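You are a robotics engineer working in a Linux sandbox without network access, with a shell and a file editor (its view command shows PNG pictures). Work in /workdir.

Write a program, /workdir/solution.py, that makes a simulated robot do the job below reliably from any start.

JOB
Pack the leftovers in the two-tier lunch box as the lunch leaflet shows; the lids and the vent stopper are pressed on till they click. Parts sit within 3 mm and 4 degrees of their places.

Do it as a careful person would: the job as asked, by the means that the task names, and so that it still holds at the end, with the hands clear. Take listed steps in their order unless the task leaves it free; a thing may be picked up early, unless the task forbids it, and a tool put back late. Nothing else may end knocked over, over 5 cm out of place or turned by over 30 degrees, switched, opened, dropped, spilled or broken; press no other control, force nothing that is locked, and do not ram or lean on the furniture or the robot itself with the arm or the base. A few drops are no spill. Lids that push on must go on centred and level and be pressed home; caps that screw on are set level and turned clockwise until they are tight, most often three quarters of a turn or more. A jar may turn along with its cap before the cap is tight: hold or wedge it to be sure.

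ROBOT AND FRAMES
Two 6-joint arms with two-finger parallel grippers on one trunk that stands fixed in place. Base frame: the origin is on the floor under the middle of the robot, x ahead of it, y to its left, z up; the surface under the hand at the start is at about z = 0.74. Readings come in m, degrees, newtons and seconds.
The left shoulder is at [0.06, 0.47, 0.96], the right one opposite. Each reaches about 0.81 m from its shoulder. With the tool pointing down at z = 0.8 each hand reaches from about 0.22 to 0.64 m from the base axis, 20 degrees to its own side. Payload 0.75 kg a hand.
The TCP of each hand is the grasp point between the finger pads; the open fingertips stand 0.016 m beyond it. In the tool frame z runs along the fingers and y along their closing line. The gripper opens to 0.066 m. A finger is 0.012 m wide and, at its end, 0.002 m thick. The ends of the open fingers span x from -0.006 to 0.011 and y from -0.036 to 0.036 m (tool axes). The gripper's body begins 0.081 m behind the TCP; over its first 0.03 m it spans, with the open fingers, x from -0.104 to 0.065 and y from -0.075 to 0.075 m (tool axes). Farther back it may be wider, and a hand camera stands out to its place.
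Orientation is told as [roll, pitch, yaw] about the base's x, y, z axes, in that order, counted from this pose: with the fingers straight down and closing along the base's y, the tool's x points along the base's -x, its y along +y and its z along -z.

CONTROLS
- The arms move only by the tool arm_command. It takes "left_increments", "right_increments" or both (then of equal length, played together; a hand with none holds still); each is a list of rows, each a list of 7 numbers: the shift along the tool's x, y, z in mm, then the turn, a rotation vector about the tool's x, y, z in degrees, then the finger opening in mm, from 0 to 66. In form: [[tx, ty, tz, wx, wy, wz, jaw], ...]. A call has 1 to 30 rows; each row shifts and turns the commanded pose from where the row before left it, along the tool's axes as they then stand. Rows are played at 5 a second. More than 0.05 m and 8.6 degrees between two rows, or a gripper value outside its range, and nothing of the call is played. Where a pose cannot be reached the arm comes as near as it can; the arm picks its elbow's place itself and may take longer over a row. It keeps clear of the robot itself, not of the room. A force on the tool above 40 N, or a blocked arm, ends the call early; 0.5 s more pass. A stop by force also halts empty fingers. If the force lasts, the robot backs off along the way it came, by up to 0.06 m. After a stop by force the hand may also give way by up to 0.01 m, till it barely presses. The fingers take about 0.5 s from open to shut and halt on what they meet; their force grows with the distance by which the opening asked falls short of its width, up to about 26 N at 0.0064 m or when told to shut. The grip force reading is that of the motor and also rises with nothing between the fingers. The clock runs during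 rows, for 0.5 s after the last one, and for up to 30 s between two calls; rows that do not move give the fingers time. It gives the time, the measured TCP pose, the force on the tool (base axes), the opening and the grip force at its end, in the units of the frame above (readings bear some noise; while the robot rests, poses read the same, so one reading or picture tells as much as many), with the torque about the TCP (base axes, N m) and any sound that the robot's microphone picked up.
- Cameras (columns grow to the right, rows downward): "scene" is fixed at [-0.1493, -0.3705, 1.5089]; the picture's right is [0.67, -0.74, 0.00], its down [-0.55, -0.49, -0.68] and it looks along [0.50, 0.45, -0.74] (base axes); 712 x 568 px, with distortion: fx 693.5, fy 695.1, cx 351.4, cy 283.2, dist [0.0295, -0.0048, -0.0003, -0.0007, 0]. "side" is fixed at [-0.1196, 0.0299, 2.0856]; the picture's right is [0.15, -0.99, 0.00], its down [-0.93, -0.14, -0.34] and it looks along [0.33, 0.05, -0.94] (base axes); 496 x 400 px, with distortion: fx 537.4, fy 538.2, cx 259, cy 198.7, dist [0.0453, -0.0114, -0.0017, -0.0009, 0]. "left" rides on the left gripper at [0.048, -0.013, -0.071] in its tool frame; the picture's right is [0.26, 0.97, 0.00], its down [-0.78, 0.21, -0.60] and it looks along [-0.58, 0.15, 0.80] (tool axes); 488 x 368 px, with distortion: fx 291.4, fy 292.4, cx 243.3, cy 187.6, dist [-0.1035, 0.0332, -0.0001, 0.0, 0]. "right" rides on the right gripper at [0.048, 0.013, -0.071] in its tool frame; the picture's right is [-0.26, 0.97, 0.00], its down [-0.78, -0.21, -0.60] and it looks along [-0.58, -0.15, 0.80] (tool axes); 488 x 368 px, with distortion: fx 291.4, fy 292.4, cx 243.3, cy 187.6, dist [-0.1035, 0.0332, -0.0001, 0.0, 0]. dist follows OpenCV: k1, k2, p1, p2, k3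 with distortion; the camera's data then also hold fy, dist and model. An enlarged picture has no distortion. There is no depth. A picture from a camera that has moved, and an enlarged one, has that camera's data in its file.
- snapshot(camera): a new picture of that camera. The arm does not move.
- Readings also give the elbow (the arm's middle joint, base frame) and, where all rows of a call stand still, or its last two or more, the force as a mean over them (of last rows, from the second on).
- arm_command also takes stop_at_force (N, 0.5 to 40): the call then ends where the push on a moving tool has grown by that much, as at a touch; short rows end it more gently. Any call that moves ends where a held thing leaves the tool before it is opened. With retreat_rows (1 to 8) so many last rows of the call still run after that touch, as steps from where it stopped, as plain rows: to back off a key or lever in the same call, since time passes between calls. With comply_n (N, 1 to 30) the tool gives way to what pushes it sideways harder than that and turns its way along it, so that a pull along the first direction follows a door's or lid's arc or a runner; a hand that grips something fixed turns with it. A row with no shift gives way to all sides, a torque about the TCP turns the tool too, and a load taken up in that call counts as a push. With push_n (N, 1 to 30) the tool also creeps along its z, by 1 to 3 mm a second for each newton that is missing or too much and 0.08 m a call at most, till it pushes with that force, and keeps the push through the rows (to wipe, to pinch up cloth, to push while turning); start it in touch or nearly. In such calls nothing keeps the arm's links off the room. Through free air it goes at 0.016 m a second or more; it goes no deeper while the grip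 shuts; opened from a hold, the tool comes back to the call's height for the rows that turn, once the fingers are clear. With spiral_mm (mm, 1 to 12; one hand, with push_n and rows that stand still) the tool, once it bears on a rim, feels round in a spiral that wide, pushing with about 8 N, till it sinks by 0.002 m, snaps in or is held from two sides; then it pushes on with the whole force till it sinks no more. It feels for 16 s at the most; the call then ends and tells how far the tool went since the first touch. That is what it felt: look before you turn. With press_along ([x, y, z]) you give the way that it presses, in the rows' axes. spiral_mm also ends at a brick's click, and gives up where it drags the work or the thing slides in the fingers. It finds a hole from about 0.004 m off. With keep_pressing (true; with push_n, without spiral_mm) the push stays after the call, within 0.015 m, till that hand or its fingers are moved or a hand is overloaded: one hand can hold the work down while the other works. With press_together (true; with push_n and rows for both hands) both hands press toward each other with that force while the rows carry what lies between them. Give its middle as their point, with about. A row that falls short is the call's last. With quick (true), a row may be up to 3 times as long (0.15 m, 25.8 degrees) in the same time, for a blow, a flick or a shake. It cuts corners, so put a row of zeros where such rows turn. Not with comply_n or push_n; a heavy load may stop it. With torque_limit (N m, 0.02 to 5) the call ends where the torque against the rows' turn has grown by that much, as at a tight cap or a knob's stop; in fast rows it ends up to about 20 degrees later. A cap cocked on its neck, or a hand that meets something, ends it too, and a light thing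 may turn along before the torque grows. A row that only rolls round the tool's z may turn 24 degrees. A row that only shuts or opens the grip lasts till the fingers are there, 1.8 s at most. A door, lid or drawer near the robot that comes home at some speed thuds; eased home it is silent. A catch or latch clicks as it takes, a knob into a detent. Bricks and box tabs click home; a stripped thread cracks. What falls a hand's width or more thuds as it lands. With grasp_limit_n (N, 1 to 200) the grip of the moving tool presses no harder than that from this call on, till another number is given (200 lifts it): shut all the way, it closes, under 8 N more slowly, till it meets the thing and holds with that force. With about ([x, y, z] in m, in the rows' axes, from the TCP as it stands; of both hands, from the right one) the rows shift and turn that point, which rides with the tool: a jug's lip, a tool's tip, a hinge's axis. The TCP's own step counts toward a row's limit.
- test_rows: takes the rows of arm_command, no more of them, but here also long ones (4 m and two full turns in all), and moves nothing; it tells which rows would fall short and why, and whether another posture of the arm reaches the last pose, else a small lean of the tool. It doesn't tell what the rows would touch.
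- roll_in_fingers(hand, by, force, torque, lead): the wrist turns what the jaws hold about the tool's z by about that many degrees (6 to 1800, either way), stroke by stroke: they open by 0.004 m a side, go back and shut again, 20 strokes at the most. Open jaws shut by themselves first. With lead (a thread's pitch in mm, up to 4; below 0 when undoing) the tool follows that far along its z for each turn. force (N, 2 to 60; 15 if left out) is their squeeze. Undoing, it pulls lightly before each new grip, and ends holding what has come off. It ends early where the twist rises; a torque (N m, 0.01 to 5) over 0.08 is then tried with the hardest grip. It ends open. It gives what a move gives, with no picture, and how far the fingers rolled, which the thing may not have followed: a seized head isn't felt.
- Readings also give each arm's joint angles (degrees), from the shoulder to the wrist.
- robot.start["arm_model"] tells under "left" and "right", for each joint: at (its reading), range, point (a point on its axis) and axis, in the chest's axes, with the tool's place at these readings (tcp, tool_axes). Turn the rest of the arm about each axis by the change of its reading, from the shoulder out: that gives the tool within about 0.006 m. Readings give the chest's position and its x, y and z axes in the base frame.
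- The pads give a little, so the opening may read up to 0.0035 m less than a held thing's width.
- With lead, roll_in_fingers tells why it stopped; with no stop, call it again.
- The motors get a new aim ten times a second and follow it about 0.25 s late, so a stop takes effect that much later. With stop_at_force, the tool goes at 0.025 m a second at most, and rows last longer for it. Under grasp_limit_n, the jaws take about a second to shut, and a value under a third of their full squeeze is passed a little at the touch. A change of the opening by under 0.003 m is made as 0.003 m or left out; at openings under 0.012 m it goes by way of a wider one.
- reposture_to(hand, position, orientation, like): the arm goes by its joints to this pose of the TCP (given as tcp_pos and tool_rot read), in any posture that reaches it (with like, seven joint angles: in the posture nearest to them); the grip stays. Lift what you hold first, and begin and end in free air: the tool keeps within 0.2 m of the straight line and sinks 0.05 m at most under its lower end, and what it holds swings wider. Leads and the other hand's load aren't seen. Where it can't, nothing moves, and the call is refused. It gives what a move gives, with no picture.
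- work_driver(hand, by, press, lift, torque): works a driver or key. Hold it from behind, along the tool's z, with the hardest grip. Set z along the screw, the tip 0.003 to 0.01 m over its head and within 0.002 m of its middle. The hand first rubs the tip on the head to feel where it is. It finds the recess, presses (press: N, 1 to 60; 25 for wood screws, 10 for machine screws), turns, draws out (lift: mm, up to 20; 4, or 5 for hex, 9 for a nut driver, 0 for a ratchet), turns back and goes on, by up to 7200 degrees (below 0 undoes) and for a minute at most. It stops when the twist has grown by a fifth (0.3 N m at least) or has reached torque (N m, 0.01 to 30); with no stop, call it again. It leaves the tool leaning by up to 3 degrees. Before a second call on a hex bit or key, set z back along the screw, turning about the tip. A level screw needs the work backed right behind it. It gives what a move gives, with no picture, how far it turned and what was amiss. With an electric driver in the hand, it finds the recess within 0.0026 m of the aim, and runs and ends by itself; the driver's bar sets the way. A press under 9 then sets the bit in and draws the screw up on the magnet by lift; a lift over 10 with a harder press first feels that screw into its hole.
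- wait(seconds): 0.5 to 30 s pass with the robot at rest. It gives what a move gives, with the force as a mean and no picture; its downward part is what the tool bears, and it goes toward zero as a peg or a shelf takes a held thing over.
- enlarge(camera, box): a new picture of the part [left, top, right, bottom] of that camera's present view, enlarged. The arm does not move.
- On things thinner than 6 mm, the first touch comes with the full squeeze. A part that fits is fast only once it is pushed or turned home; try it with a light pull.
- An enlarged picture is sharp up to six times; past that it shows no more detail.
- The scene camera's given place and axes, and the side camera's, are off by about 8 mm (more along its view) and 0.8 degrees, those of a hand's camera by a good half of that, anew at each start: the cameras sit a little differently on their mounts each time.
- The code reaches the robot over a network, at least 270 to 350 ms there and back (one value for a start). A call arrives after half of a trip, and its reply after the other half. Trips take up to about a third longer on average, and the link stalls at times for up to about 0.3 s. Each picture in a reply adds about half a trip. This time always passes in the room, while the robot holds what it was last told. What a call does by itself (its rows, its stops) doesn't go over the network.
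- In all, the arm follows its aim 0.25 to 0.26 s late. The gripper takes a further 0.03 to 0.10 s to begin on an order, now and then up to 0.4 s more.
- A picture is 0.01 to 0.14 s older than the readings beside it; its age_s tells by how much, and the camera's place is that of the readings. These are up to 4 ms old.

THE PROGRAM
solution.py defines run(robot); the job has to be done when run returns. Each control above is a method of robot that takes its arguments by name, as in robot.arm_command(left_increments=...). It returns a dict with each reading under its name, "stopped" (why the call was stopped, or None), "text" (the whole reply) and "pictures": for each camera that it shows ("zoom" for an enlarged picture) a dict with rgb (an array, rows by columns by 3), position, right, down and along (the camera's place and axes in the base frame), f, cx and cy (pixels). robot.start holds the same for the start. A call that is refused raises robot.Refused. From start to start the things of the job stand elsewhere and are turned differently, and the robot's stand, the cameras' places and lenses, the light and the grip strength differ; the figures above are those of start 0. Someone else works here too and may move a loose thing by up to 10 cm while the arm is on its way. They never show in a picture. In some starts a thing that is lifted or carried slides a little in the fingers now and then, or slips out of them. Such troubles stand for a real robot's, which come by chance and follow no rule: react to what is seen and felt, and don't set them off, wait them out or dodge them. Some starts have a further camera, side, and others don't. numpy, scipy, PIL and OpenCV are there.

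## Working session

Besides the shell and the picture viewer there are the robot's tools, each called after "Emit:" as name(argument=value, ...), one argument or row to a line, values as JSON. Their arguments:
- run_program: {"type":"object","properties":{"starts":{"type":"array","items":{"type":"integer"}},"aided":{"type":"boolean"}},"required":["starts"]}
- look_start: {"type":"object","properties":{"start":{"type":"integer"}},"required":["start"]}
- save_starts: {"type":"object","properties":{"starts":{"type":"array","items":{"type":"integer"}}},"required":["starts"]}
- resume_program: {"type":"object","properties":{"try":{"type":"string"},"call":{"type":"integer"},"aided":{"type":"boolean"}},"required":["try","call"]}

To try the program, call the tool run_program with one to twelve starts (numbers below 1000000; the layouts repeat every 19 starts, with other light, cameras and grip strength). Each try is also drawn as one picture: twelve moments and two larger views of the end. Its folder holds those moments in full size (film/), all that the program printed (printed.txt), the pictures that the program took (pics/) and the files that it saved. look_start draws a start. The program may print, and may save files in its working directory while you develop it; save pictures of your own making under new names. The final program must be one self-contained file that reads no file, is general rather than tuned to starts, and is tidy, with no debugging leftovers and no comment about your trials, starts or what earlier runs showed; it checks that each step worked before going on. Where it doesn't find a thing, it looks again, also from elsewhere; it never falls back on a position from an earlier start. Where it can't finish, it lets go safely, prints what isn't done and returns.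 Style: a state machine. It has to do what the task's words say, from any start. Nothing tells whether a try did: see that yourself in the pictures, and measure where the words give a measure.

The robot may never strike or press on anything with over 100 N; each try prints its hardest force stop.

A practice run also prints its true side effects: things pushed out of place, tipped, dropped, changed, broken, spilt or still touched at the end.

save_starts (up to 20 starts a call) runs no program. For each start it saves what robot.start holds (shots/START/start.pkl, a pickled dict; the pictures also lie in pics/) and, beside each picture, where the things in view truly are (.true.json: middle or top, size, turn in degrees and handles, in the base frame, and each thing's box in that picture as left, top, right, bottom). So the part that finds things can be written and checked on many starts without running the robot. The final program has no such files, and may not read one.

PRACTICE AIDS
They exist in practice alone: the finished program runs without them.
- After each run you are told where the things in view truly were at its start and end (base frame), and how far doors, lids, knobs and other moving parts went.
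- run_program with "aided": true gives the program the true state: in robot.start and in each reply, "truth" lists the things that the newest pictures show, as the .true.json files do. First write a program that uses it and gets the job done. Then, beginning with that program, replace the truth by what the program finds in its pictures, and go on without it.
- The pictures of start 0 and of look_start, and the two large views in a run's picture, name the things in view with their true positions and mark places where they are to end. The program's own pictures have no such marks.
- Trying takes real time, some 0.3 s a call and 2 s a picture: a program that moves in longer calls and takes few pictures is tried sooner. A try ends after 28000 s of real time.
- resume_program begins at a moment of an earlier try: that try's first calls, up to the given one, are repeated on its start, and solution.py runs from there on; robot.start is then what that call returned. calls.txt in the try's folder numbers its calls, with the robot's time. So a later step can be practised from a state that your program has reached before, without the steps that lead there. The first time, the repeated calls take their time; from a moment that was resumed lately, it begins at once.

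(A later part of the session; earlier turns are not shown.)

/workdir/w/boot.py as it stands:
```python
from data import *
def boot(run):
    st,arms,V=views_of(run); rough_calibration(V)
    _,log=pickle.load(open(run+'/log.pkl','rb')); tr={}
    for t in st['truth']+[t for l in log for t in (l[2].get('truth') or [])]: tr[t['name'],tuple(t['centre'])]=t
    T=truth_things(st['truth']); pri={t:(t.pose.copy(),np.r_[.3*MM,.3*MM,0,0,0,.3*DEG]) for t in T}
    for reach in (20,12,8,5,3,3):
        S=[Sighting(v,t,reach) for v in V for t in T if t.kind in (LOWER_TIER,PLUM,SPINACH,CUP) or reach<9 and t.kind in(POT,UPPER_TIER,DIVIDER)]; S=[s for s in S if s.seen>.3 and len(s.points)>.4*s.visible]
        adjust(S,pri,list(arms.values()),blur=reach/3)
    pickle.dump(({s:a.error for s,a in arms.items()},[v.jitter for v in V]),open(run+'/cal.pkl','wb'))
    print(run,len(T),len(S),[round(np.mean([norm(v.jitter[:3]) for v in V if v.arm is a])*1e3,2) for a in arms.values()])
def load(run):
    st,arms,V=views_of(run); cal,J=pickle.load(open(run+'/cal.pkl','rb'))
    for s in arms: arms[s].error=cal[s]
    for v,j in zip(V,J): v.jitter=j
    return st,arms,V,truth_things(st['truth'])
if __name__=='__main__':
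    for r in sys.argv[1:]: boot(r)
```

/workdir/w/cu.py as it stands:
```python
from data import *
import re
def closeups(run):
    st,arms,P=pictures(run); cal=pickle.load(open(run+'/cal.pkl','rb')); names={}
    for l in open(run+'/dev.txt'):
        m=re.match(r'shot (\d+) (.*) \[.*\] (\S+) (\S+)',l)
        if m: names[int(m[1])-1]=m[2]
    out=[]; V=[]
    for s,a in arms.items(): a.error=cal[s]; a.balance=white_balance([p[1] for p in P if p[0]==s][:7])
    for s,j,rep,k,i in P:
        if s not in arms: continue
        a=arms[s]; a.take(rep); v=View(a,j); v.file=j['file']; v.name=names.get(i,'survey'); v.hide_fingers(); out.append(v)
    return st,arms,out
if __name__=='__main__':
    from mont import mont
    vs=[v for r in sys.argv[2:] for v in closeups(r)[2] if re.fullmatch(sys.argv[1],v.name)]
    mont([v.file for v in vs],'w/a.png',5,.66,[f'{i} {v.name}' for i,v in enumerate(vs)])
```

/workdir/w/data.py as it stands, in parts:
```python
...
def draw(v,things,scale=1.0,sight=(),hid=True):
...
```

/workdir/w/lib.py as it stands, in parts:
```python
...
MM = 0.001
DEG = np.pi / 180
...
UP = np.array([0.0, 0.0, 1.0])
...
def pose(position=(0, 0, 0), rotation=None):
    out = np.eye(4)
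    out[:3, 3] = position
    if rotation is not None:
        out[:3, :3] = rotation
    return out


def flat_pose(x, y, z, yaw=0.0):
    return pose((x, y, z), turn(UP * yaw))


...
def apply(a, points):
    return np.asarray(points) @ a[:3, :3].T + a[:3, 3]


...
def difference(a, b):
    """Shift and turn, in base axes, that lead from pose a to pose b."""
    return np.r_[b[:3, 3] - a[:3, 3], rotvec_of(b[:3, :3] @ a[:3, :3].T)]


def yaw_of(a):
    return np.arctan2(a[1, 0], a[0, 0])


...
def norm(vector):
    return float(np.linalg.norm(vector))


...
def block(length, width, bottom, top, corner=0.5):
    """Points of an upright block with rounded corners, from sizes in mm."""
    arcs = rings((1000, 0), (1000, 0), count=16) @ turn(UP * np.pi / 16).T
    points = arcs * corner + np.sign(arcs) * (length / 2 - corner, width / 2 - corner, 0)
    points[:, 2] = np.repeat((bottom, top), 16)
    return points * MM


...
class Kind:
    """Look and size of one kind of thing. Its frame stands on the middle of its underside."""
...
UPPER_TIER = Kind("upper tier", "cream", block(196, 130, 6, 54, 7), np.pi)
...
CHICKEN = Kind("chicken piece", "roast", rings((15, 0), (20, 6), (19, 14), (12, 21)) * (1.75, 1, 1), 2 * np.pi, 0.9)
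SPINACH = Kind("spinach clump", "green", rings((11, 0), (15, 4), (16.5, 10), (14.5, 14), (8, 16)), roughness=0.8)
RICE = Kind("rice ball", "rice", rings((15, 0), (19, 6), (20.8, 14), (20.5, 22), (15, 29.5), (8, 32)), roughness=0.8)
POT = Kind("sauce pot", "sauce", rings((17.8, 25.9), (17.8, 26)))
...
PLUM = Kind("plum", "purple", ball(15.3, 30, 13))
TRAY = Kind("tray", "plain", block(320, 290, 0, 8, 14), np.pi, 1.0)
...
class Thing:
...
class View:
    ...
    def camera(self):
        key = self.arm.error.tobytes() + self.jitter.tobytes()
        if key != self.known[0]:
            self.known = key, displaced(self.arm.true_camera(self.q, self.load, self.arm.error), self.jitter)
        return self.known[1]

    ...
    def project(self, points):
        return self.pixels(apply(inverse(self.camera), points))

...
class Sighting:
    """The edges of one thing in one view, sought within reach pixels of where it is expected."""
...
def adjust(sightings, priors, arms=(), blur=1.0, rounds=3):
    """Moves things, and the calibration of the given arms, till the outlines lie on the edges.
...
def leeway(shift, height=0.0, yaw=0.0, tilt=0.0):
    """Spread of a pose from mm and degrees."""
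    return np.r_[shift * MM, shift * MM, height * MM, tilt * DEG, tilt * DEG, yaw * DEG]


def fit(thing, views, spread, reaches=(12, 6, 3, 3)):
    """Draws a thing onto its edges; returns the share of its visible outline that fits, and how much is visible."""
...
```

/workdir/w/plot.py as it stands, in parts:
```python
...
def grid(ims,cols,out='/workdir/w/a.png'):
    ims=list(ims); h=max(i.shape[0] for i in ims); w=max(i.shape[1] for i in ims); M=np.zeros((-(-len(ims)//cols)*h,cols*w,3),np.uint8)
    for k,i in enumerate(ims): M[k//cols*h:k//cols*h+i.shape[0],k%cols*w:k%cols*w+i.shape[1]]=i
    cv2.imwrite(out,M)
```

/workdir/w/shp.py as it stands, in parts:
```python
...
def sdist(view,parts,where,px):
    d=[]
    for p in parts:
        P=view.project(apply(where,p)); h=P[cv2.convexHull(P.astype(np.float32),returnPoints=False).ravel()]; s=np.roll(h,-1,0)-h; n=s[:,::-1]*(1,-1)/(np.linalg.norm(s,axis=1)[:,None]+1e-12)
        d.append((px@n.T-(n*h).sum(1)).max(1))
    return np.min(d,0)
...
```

View /workdir/w/a.png

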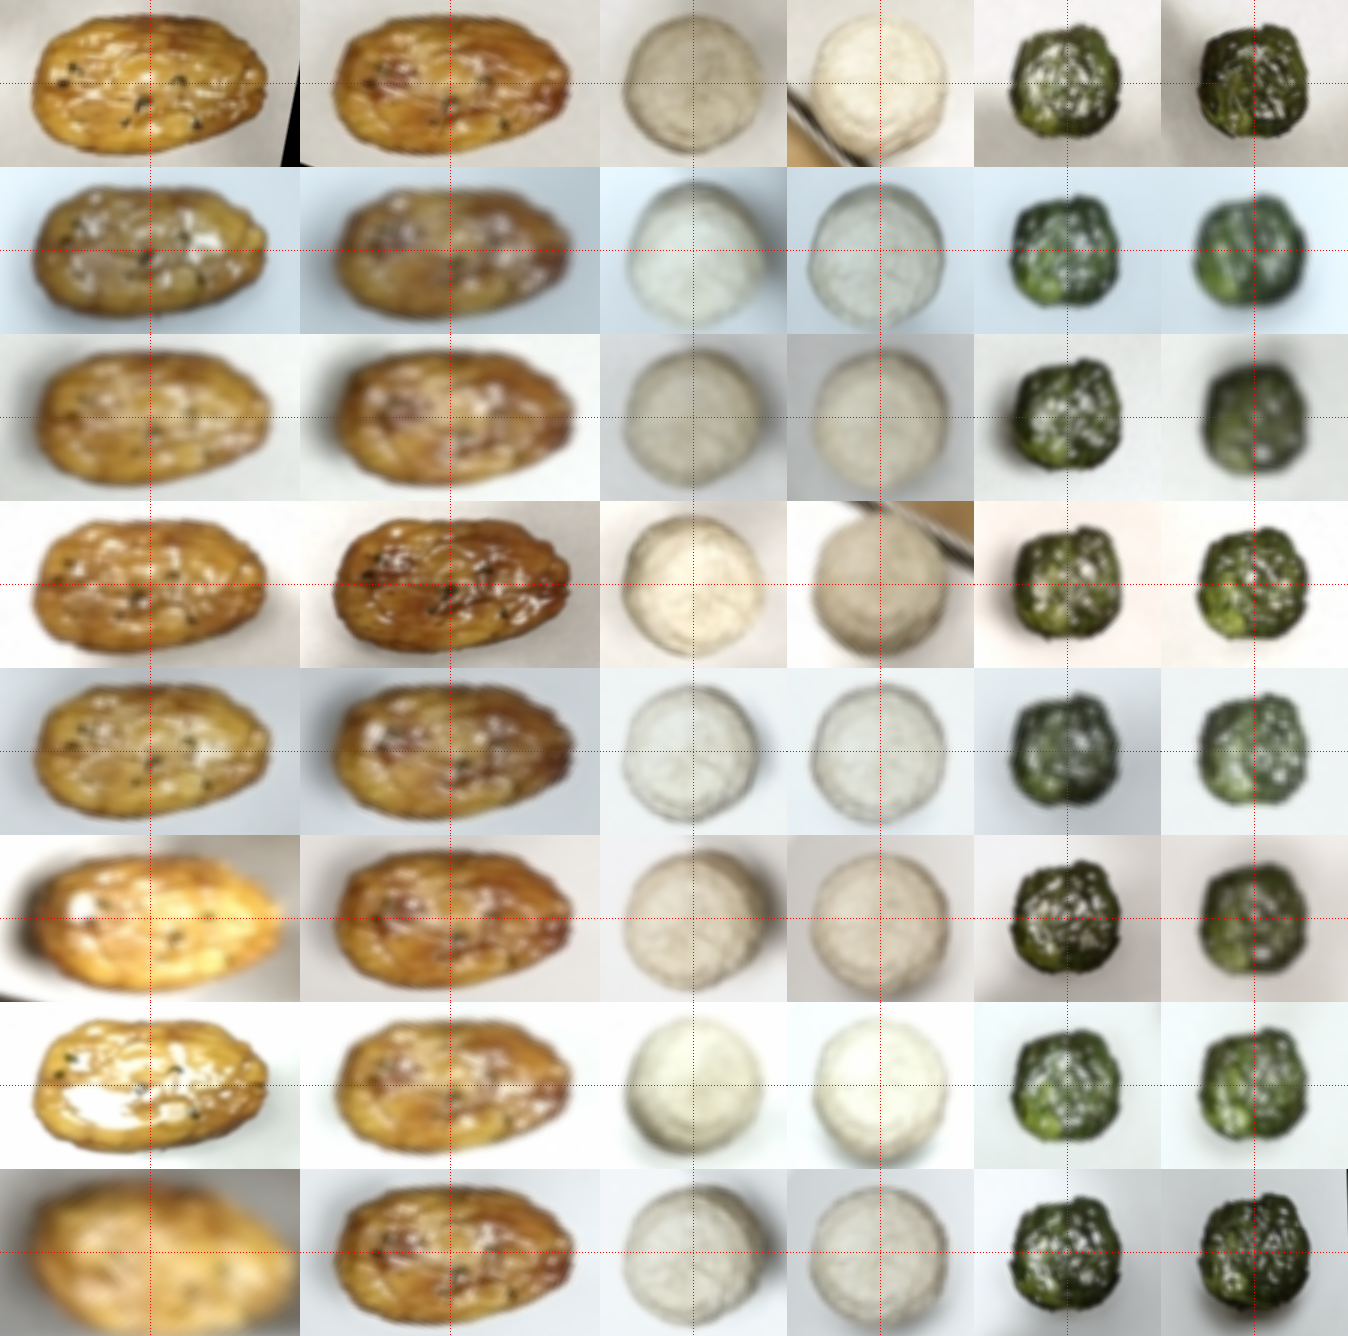

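```bash
cd /workdir && cat > w/t10.py <<'E'
from boot import *
from shp import sdist,least_squares
D=[load(r) for r in sorted(glob.glob('runs/013_*'))]
def refit(kind,mk,th,sig,pairs,reaches,pri=None,scale=.7):
    th=np.array(th,float); sig=np.array(sig,float)
    for reach in reaches:
        kind.parts=mk(*th); S=[Sighting(v,t,reach) for v,t in pairs]; S=[s for s in S if len(s.points)>15 and len(s.points)>.3*s.visible]; E=[]
        if pri: 
            for t in pri: adjust([s for s in S if s.thing is t],{t:pri[t]},blur=reach/3)
        for s in S:
            px=s.view.project(apply(s.thing.pose,s.points)); E.append(px+s.normals*(s.offsets-(px*s.normals).sum(1))[:,None])
        def f(x):
            P=mk(*(th+x*sig)); r=np.concatenate([sdist(s.view,P,s.thing.pose,e) for s,e in zip(S,E)])
            return np.r_[np.sign(r)*np.sqrt(np.log1p((r/scale/max(1,reach/3))**2))*.5,x]
        th=th+least_squares(f,np.zeros(len(th)),max_nfev=6).x*sig
    kind.parts=mk(*th); print(kind.name,len(S),th); return th,S
A=np.arange(18)*2*np.pi/18; EL=np.c_[35*np.cos(A),20*np.sin(A)]
def chick(*p):
    o=EL*np.array(p[:18])[:,None]; return [MM*np.vstack([np.c_[o*(sx,sy),np.full(18,z)] for sx,sy,z in ((p[18],p[19],0),(1,1,p[20]),(1,1,p[21]),(p[22],p[23],19),(p[24],p[25],22))])]
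if __name__=='__main__':
  pairs=[(v,t) for st,a,V,T in D for v in V for t in T if t.kind is CHICKEN and norm(v.camera[:3,3]-t.pose[:3,3])<.36]
  th,S=refit(CHICKEN,chick,[1]*18+[.75,.75,7,13,.8,.8,.5,.5],[.05]*18+[.1,.1,2,2,.1,.1,.1,.1],pairs,(5,4,3))
  print(np.round(EL*th[:18,None],1).tolist())
  ims=[]
  for s in sorted(S,key=lambda s:norm(s.view.camera[:3,3]-s.thing.pose[:3,3]))[:24:2]:
    c=s.view.project(s.thing.pose[:3,3]+UP*.01); ims.append(cv2.getRectSubPix(draw(s.view,[s.thing],2.5,[s],False),(280,280),tuple(c*2.5)))
  E=[]
  for st,a,V,T in D:
    for t in T:
        if t.kind is CHICKEN:
            p=t.pose.copy(); q=fit(t,V,leeway(3,0,5),(4,3)); d=difference(p,t.pose); t.pose=p@flat_pose(0,0,0,np.pi); q2=fit(t,V,leeway(3,0,5),(4,3)); t.pose=p; E.append(np.r_[d[:2]*1e3,d[5]/DEG,q[0],q2[0]])
  print(np.mean(E,0),np.std(E,0)); grid(ims,6)
E
python3 w/t10.py
```

```text
chicken piece 50 [ 1.    1.02  1.    1.06  0.98  0.98  1.06  1.05  0.99  0.98  1.05  1.13  1.13  1.06  0.97  0.97  0.98  1.01  0.75  0.75  7.01 13.99  0.8   0.8   0.5   0.5 ]
[[34.9, 0.0], [33.5, 7.0], [26.7, 12.8], [18.5, 18.3], [5.9, 19.3], [-6.0, 19.4], [-18.5, 18.3], [-28.1, 13.5], [-32.4, 6.7], [-34.4, 0.0], [-34.4, -7.2], [-30.2, -14.5], [-19.7, -19.5], [-6.4, -20.8], [5.9, -19.2], [16.9, -16.7], [26.3, -12.6], [33.3, -6.9]]
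[-0.06 -0.21 -0.43  0.99  0.94] [0.43 0.36 0.49 0.01 0.02]
```

View /workdir/w/a.png

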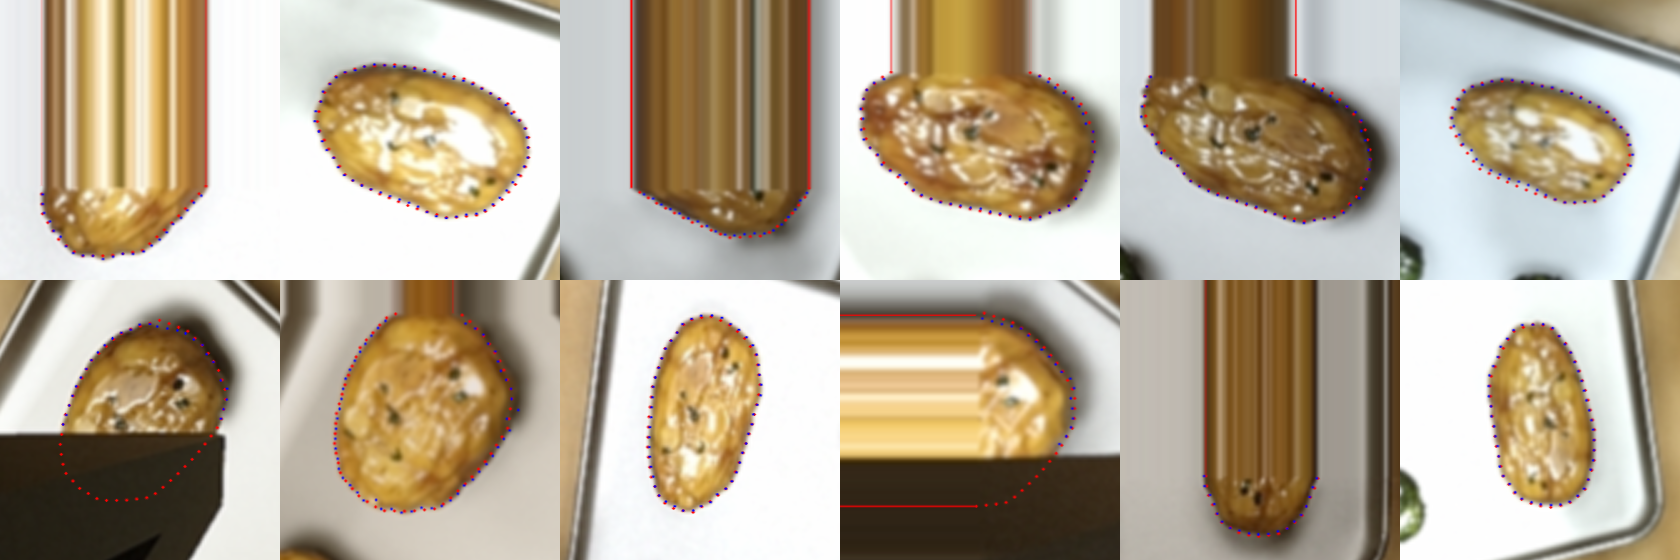

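```bash
cd /workdir && cat > w/t11.py <<'E'
from t10 import *
MAT=Kind('mat','plain',block(320,297,0,8,14),np.pi,1.); ims=[]
for kind,hint in ((TRAY,lambda T:np.mean([t.pose[:3,3] for t in T if t.kind in(RICE,POT,CHICKEN,PLUM,SPINACH)],0)),(MAT,lambda T:[t for t in T if t.kind is UPPER_TIER][0].pose[:3,3]+(-.078,.02,0))):
    pairs=[]; pri={}
    for st,a,V,T in D[:6]:
        h=hint(T); t=Thing(kind,flat_pose(h[0],h[1],.74,0)); q=fit(t,V,leeway(30,0,5),(30,30,20,12,6,4)); print(q,t.pose[:3,3]*1e3,yaw_of(t.pose)/DEG); pairs+=[(v,t) for v in V]; pri[t]=(t.pose.copy(),leeway(10,0,3))
    th,S=refit(kind,lambda L,W,H,c,b:[np.vstack([block(L,W,H-2,H,c),block(L-b,W-b,0,.1,c)])],[320,292,8,14,8],[5,5,4,4,5],pairs,(6,4,3),pri)
    for s in sorted(S,key=lambda s:-len(s.points))[:4]: ims.append(draw(s.view,[s.thing],1,[s],False))
grid(ims,4)
E
python3 w/t11.py; cat w/panel.py | head -50; cat w/panels.json | cut -c1-600
```

```text
(np.float64(0.9602543720190779), np.float64(5.351511812078525)) [ 347.85 -140.83  740.  ] -0.029915820479545926
(np.float64(0.8880778588807786), np.float64(5.594082468535224)) [ 448.5  -191.68  740.  ] -0.13732119467329645
(np.float64(0.8260481712756468), np.float64(5.199315836583682)) [ 347.64 -241.18  740.  ] 0.14349384539114443
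(np.float64(0.972952086553323), np.float64(5.437086288079406)) [398.74 -90.82 740.  ] 0.058274614867798696
(np.float64(0.9084507042253521), np.float64(5.297444136602621)) [ 385.96 -239.5   740.  ] -1.8918251987783345
(np.float64(0.9105431309904153), np.float64(5.397443473724862)) [ 348.1  -191.16  740.  ] 0.02930614033791408
tray 64 [318.44 289.07   9.72  17.42  13.98]
(np.float64(0.8075757575757576), np.float64(3.0809703520266902)) [349.17 405.84 740.  ] 0.04612673154059936
(np.float64(0.7295081967213115), np.float64(3.895855594481022)) [447.14 354.43 740.  ] 0.09451860324202198
(np.float64(0.7165605095541401), np.float64(4.315238464116448)) [348.11 306.09 740.  ] 0.041641209961199195
(np.float64(0.7614285714285715), np.float64(3.405103117808971)) [398.39 456.41 740.  ] -0.029561801464751177
(np.float64(0.749112426035503), np.float64(3.855878040592599)) [398.76 305.88 740.  ] 0.054673550183009866
(np.float64(0.7576530612244898), np.float64(3.4871354506084375)) [347.95 356.41 740.  ] 0.3820091265656129
mat 42 [322.1  299.88  10.6   17.03  20.35]
import cv2, numpy as np, json
from scipy.optimize import least_squares
from scipy import ndimage as ndi
def rrect(a,b,r,n=8):
    P=[]
    for k,(sx,sy) in enumerate([(1,1),(-1,1),(-1,-1),(1,-1)]):
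        t=np.radians(np.linspace(0,90,n)+90*k)
        P.append(np.c_[sx*(a-r)+r*np.cos(t),sy*(b-r)+r*np.sin(t)])
    return np.vstack(P)
def dens(P,step=2):
    out=[]
    for p,q in zip(P,np.roll(P,-1,0)):
        n=max(1,int(np.linalg.norm(q-p)/step)); out+= [p+(q-p)*i/n for i in range(n)]
    return np.array(out)
def prj(P,p):
    s,a,e,x0,y0=p[:5]; a=np.radians(a); e=np.radians(e)
    x=P[:,0]*np.cos(a)+P[:,1]*np.sin(a); y=-P[:,0]*np.sin(a)+P[:,1]*np.cos(a)
    return np.c_[x0+s*x,y0-s*(y*np.sin(e)+P[:,2]*np.cos(e))]
exec(open('w/rect.py').read().replace('range(3)','range(2)').replace("    c=R.T@Ki","    globals().setdefault('RS',[]).append(R); continue\n    c=R.T@Ki"))
res={}
for name,n,k,H in [('3',6,0,54),('4',21,1,54),('5',20,1,54),('8',8,0,102),('9',23,1,102),('10',22,1,102),('11',13,0,102),('2',5,0,54),('7',7,0,102),('12',12,0,102),('6',11,0,54),('13',25,1,0),('14',26,1,0)]:
    f=f'runs/006_start0/pics/{n:03d}_zoom'; im=cv2.imread(f+'.png'); d=json.load(open(f+'.json'))
    Kz=np.array([[d['f'],0,d['cx']],[0,d['f'],d['cy']],[0,0,1]]); A=RS[k].T@np.linalg.inv(Kz)
    c=A@[244,184,1]; c/=c[2]; F=3800
    out=cv2.warpPerspective(im,np.array([[F,0,480-F*c[0]],[0,F,450-F*c[1]],[0,0,1]])@A,(960,900),flags=cv2.INTER_CUBIC,borderMode=cv2.BORDER_REPLICATE)
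    cv2.imwrite(f'w/q{name}.png',out)
    if name in('12','6','13','14'):continue
    g=cv2.GaussianBlur(out.max(2).astype(float),(0,0),1.5)
    ridge=ndi.gaussian_laplace(np.log(g+5),2.0)
    bg=ndi.binary_fill_holes(ridge>0.008); bg=ndi.binary_opening(bg,iterations=12); lab,_=ndi.label(bg); m=lab==lab[450,480]
    ys,xs=np.nonzero(m); s=(xs.max()-xs.min())/226
    ring=dens(rrect(98,65,7))
    def sil(p):
        Q=prj(np.vstack([np.c_[ring,np.zeros(len(ring))],np.c_[ring,np.full(len(ring),p[5])]]),p)
        return Q
    p=np.array([s,20,50,(xs.max()+xs.min())/2,ys.max()-s*(72*0.94+98*.34-4)*.766+15,H])
    from scipy.spatial import ConvexHull
    best=None
    rs=ndi.gaussian_filter(np.clip(ridge,0,0.03),2)
    Q=sil([1,20,50,0,0,H]); C0=dens(Q[ConvexHull(Q).vertices],5)
    for s_ in np.arange(3.0,4.0,0.04):
        ker=np.zeros((900,960),np.float32); q=np.round(C0*s_).astype(int); q0=q.min(0); q-=q0
        ker=np.zeros(q.max(0)[::-1]+1,np.float32); ker[q[:,1],q[:,0]]=1
        sc=cv2.matchTemplate(rs.astype(np.float32),ker,cv2.TM_CCORR); _,v,_,l=cv2.minMaxLoc(sc)
        if best is None or v>best[0]: best=(v,s_,l[0]-q0[0],l[1]-q0[1])
    p=np.array([best[1],20,50,best[2],best[3],H])
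    for it,rad in enumerate([8,5,4]):
        Q=sil(p); hv=ConvexHull(Q).vertices; C=dens(Q[hv],6)
        T=np.roll(C,-1,0)-np.roll(C,1,0); N=np.c_[T[:,1],-T[:,0]]; N/=np.linalg.norm(N,axis=1)[:,None]
        t=np.arange(-rad,rad+.1,.25); S=C[:,None]+t[None,:,None]*N[:,None]
{"3": [3.538104668039347, 20.0, 50.0, 489.72348001602006, 504.8588732298039, 54.0], "4": [3.682486087971857, 20.0, 50.0, 426.8569990717971, 537.8400361994626, 54.0], "5": [3.6736732502756917, 20.0, 50.0, 412.925431366858, 555.1403683363269, 54.0], "8": [3.2572640351565827, 20.0, 50.0, 475.83309679506675, 531.3795972076061, 102.0], "9": [3.392309196551076, 20.0, 50.0, 512.492997972549, 489.10112224527177, 102.0], "10": [3.396514807956489, 20.0, 50.0, 392.74406488858983, 547.3721613066058, 102.0], "11": [3.025519666277199, 20.0, 50.0, 451.3718959176515, 675.6878682924196, 102.0], "2": [3.5373781
```

View /workdir/w/a.png

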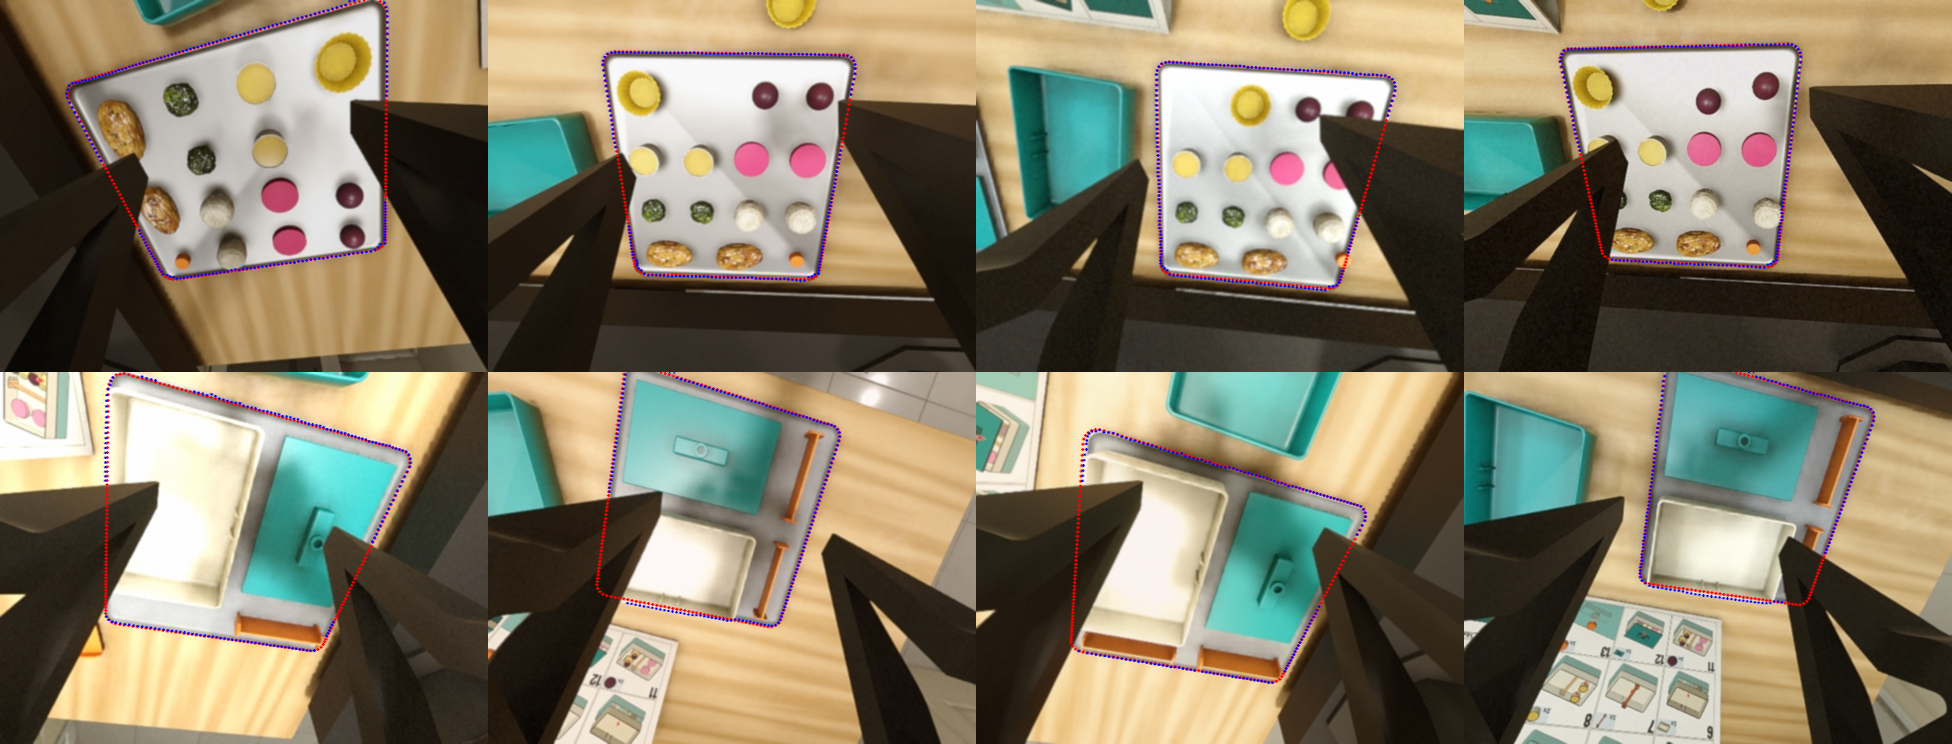

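```bash
cd /workdir && cat > w/t12.py <<'E'
from data import *
J=json.load(open('w/panels.json'))
def prj(P,p):
    s,a,e,x0,y0=p[:5]; a=np.radians(a); e=np.radians(e)
    x=P[:,0]*np.cos(a)+P[:,1]*np.sin(a); y=-P[:,0]*np.sin(a)+P[:,1]*np.cos(a)
    return np.c_[x0+s*x,y0-s*(y*np.sin(e)+P[:,2]*np.cos(e))]
O=np.array([[34.9,0.0],[33.5,7.0],[26.7,12.8],[18.5,18.3],[5.9,19.3],[-6.0,19.4],[-18.5,18.3],[-28.1,13.5],[-32.4,6.7],[-34.4,0.0],[-34.4,-7.2],[-30.2,-14.5],[-19.7,-19.5],[-6.4,-20.8],[5.9,-19.2],[16.9,-16.7],[26.3,-12.6],[33.3,-6.9]])
CH=np.vstack([np.c_[O*s,np.full(18,z)] for s,z in ((.75,0),(1,7),(1,14),(.8,19),(.5,22))]); ims=[]
for n,L in (('4',[(CH,(-51,y,2.5)) for y in(31,-31)]+[(SPINACH.points/MM,(-51,y,24.5+35)) for y in(31,-31)]),('5',[(CH,(-51,y,2.5)) for y in(31,-31)]+[(SPINACH.points/MM,(-51,y,24.5)) for y in(31,-31)])):
    im=cv2.imread(f'w/q{n}.png')
    for P,o in L: cv2.polylines(im,[cv2.convexHull(prj(P+o,J[n]).round().astype(np.int32))],True,(255,0,0),1)
    ims.append(im[80:800,:800])
grid(ims,2)
E
python3 w/t12.py
```

```text
(no output)
```

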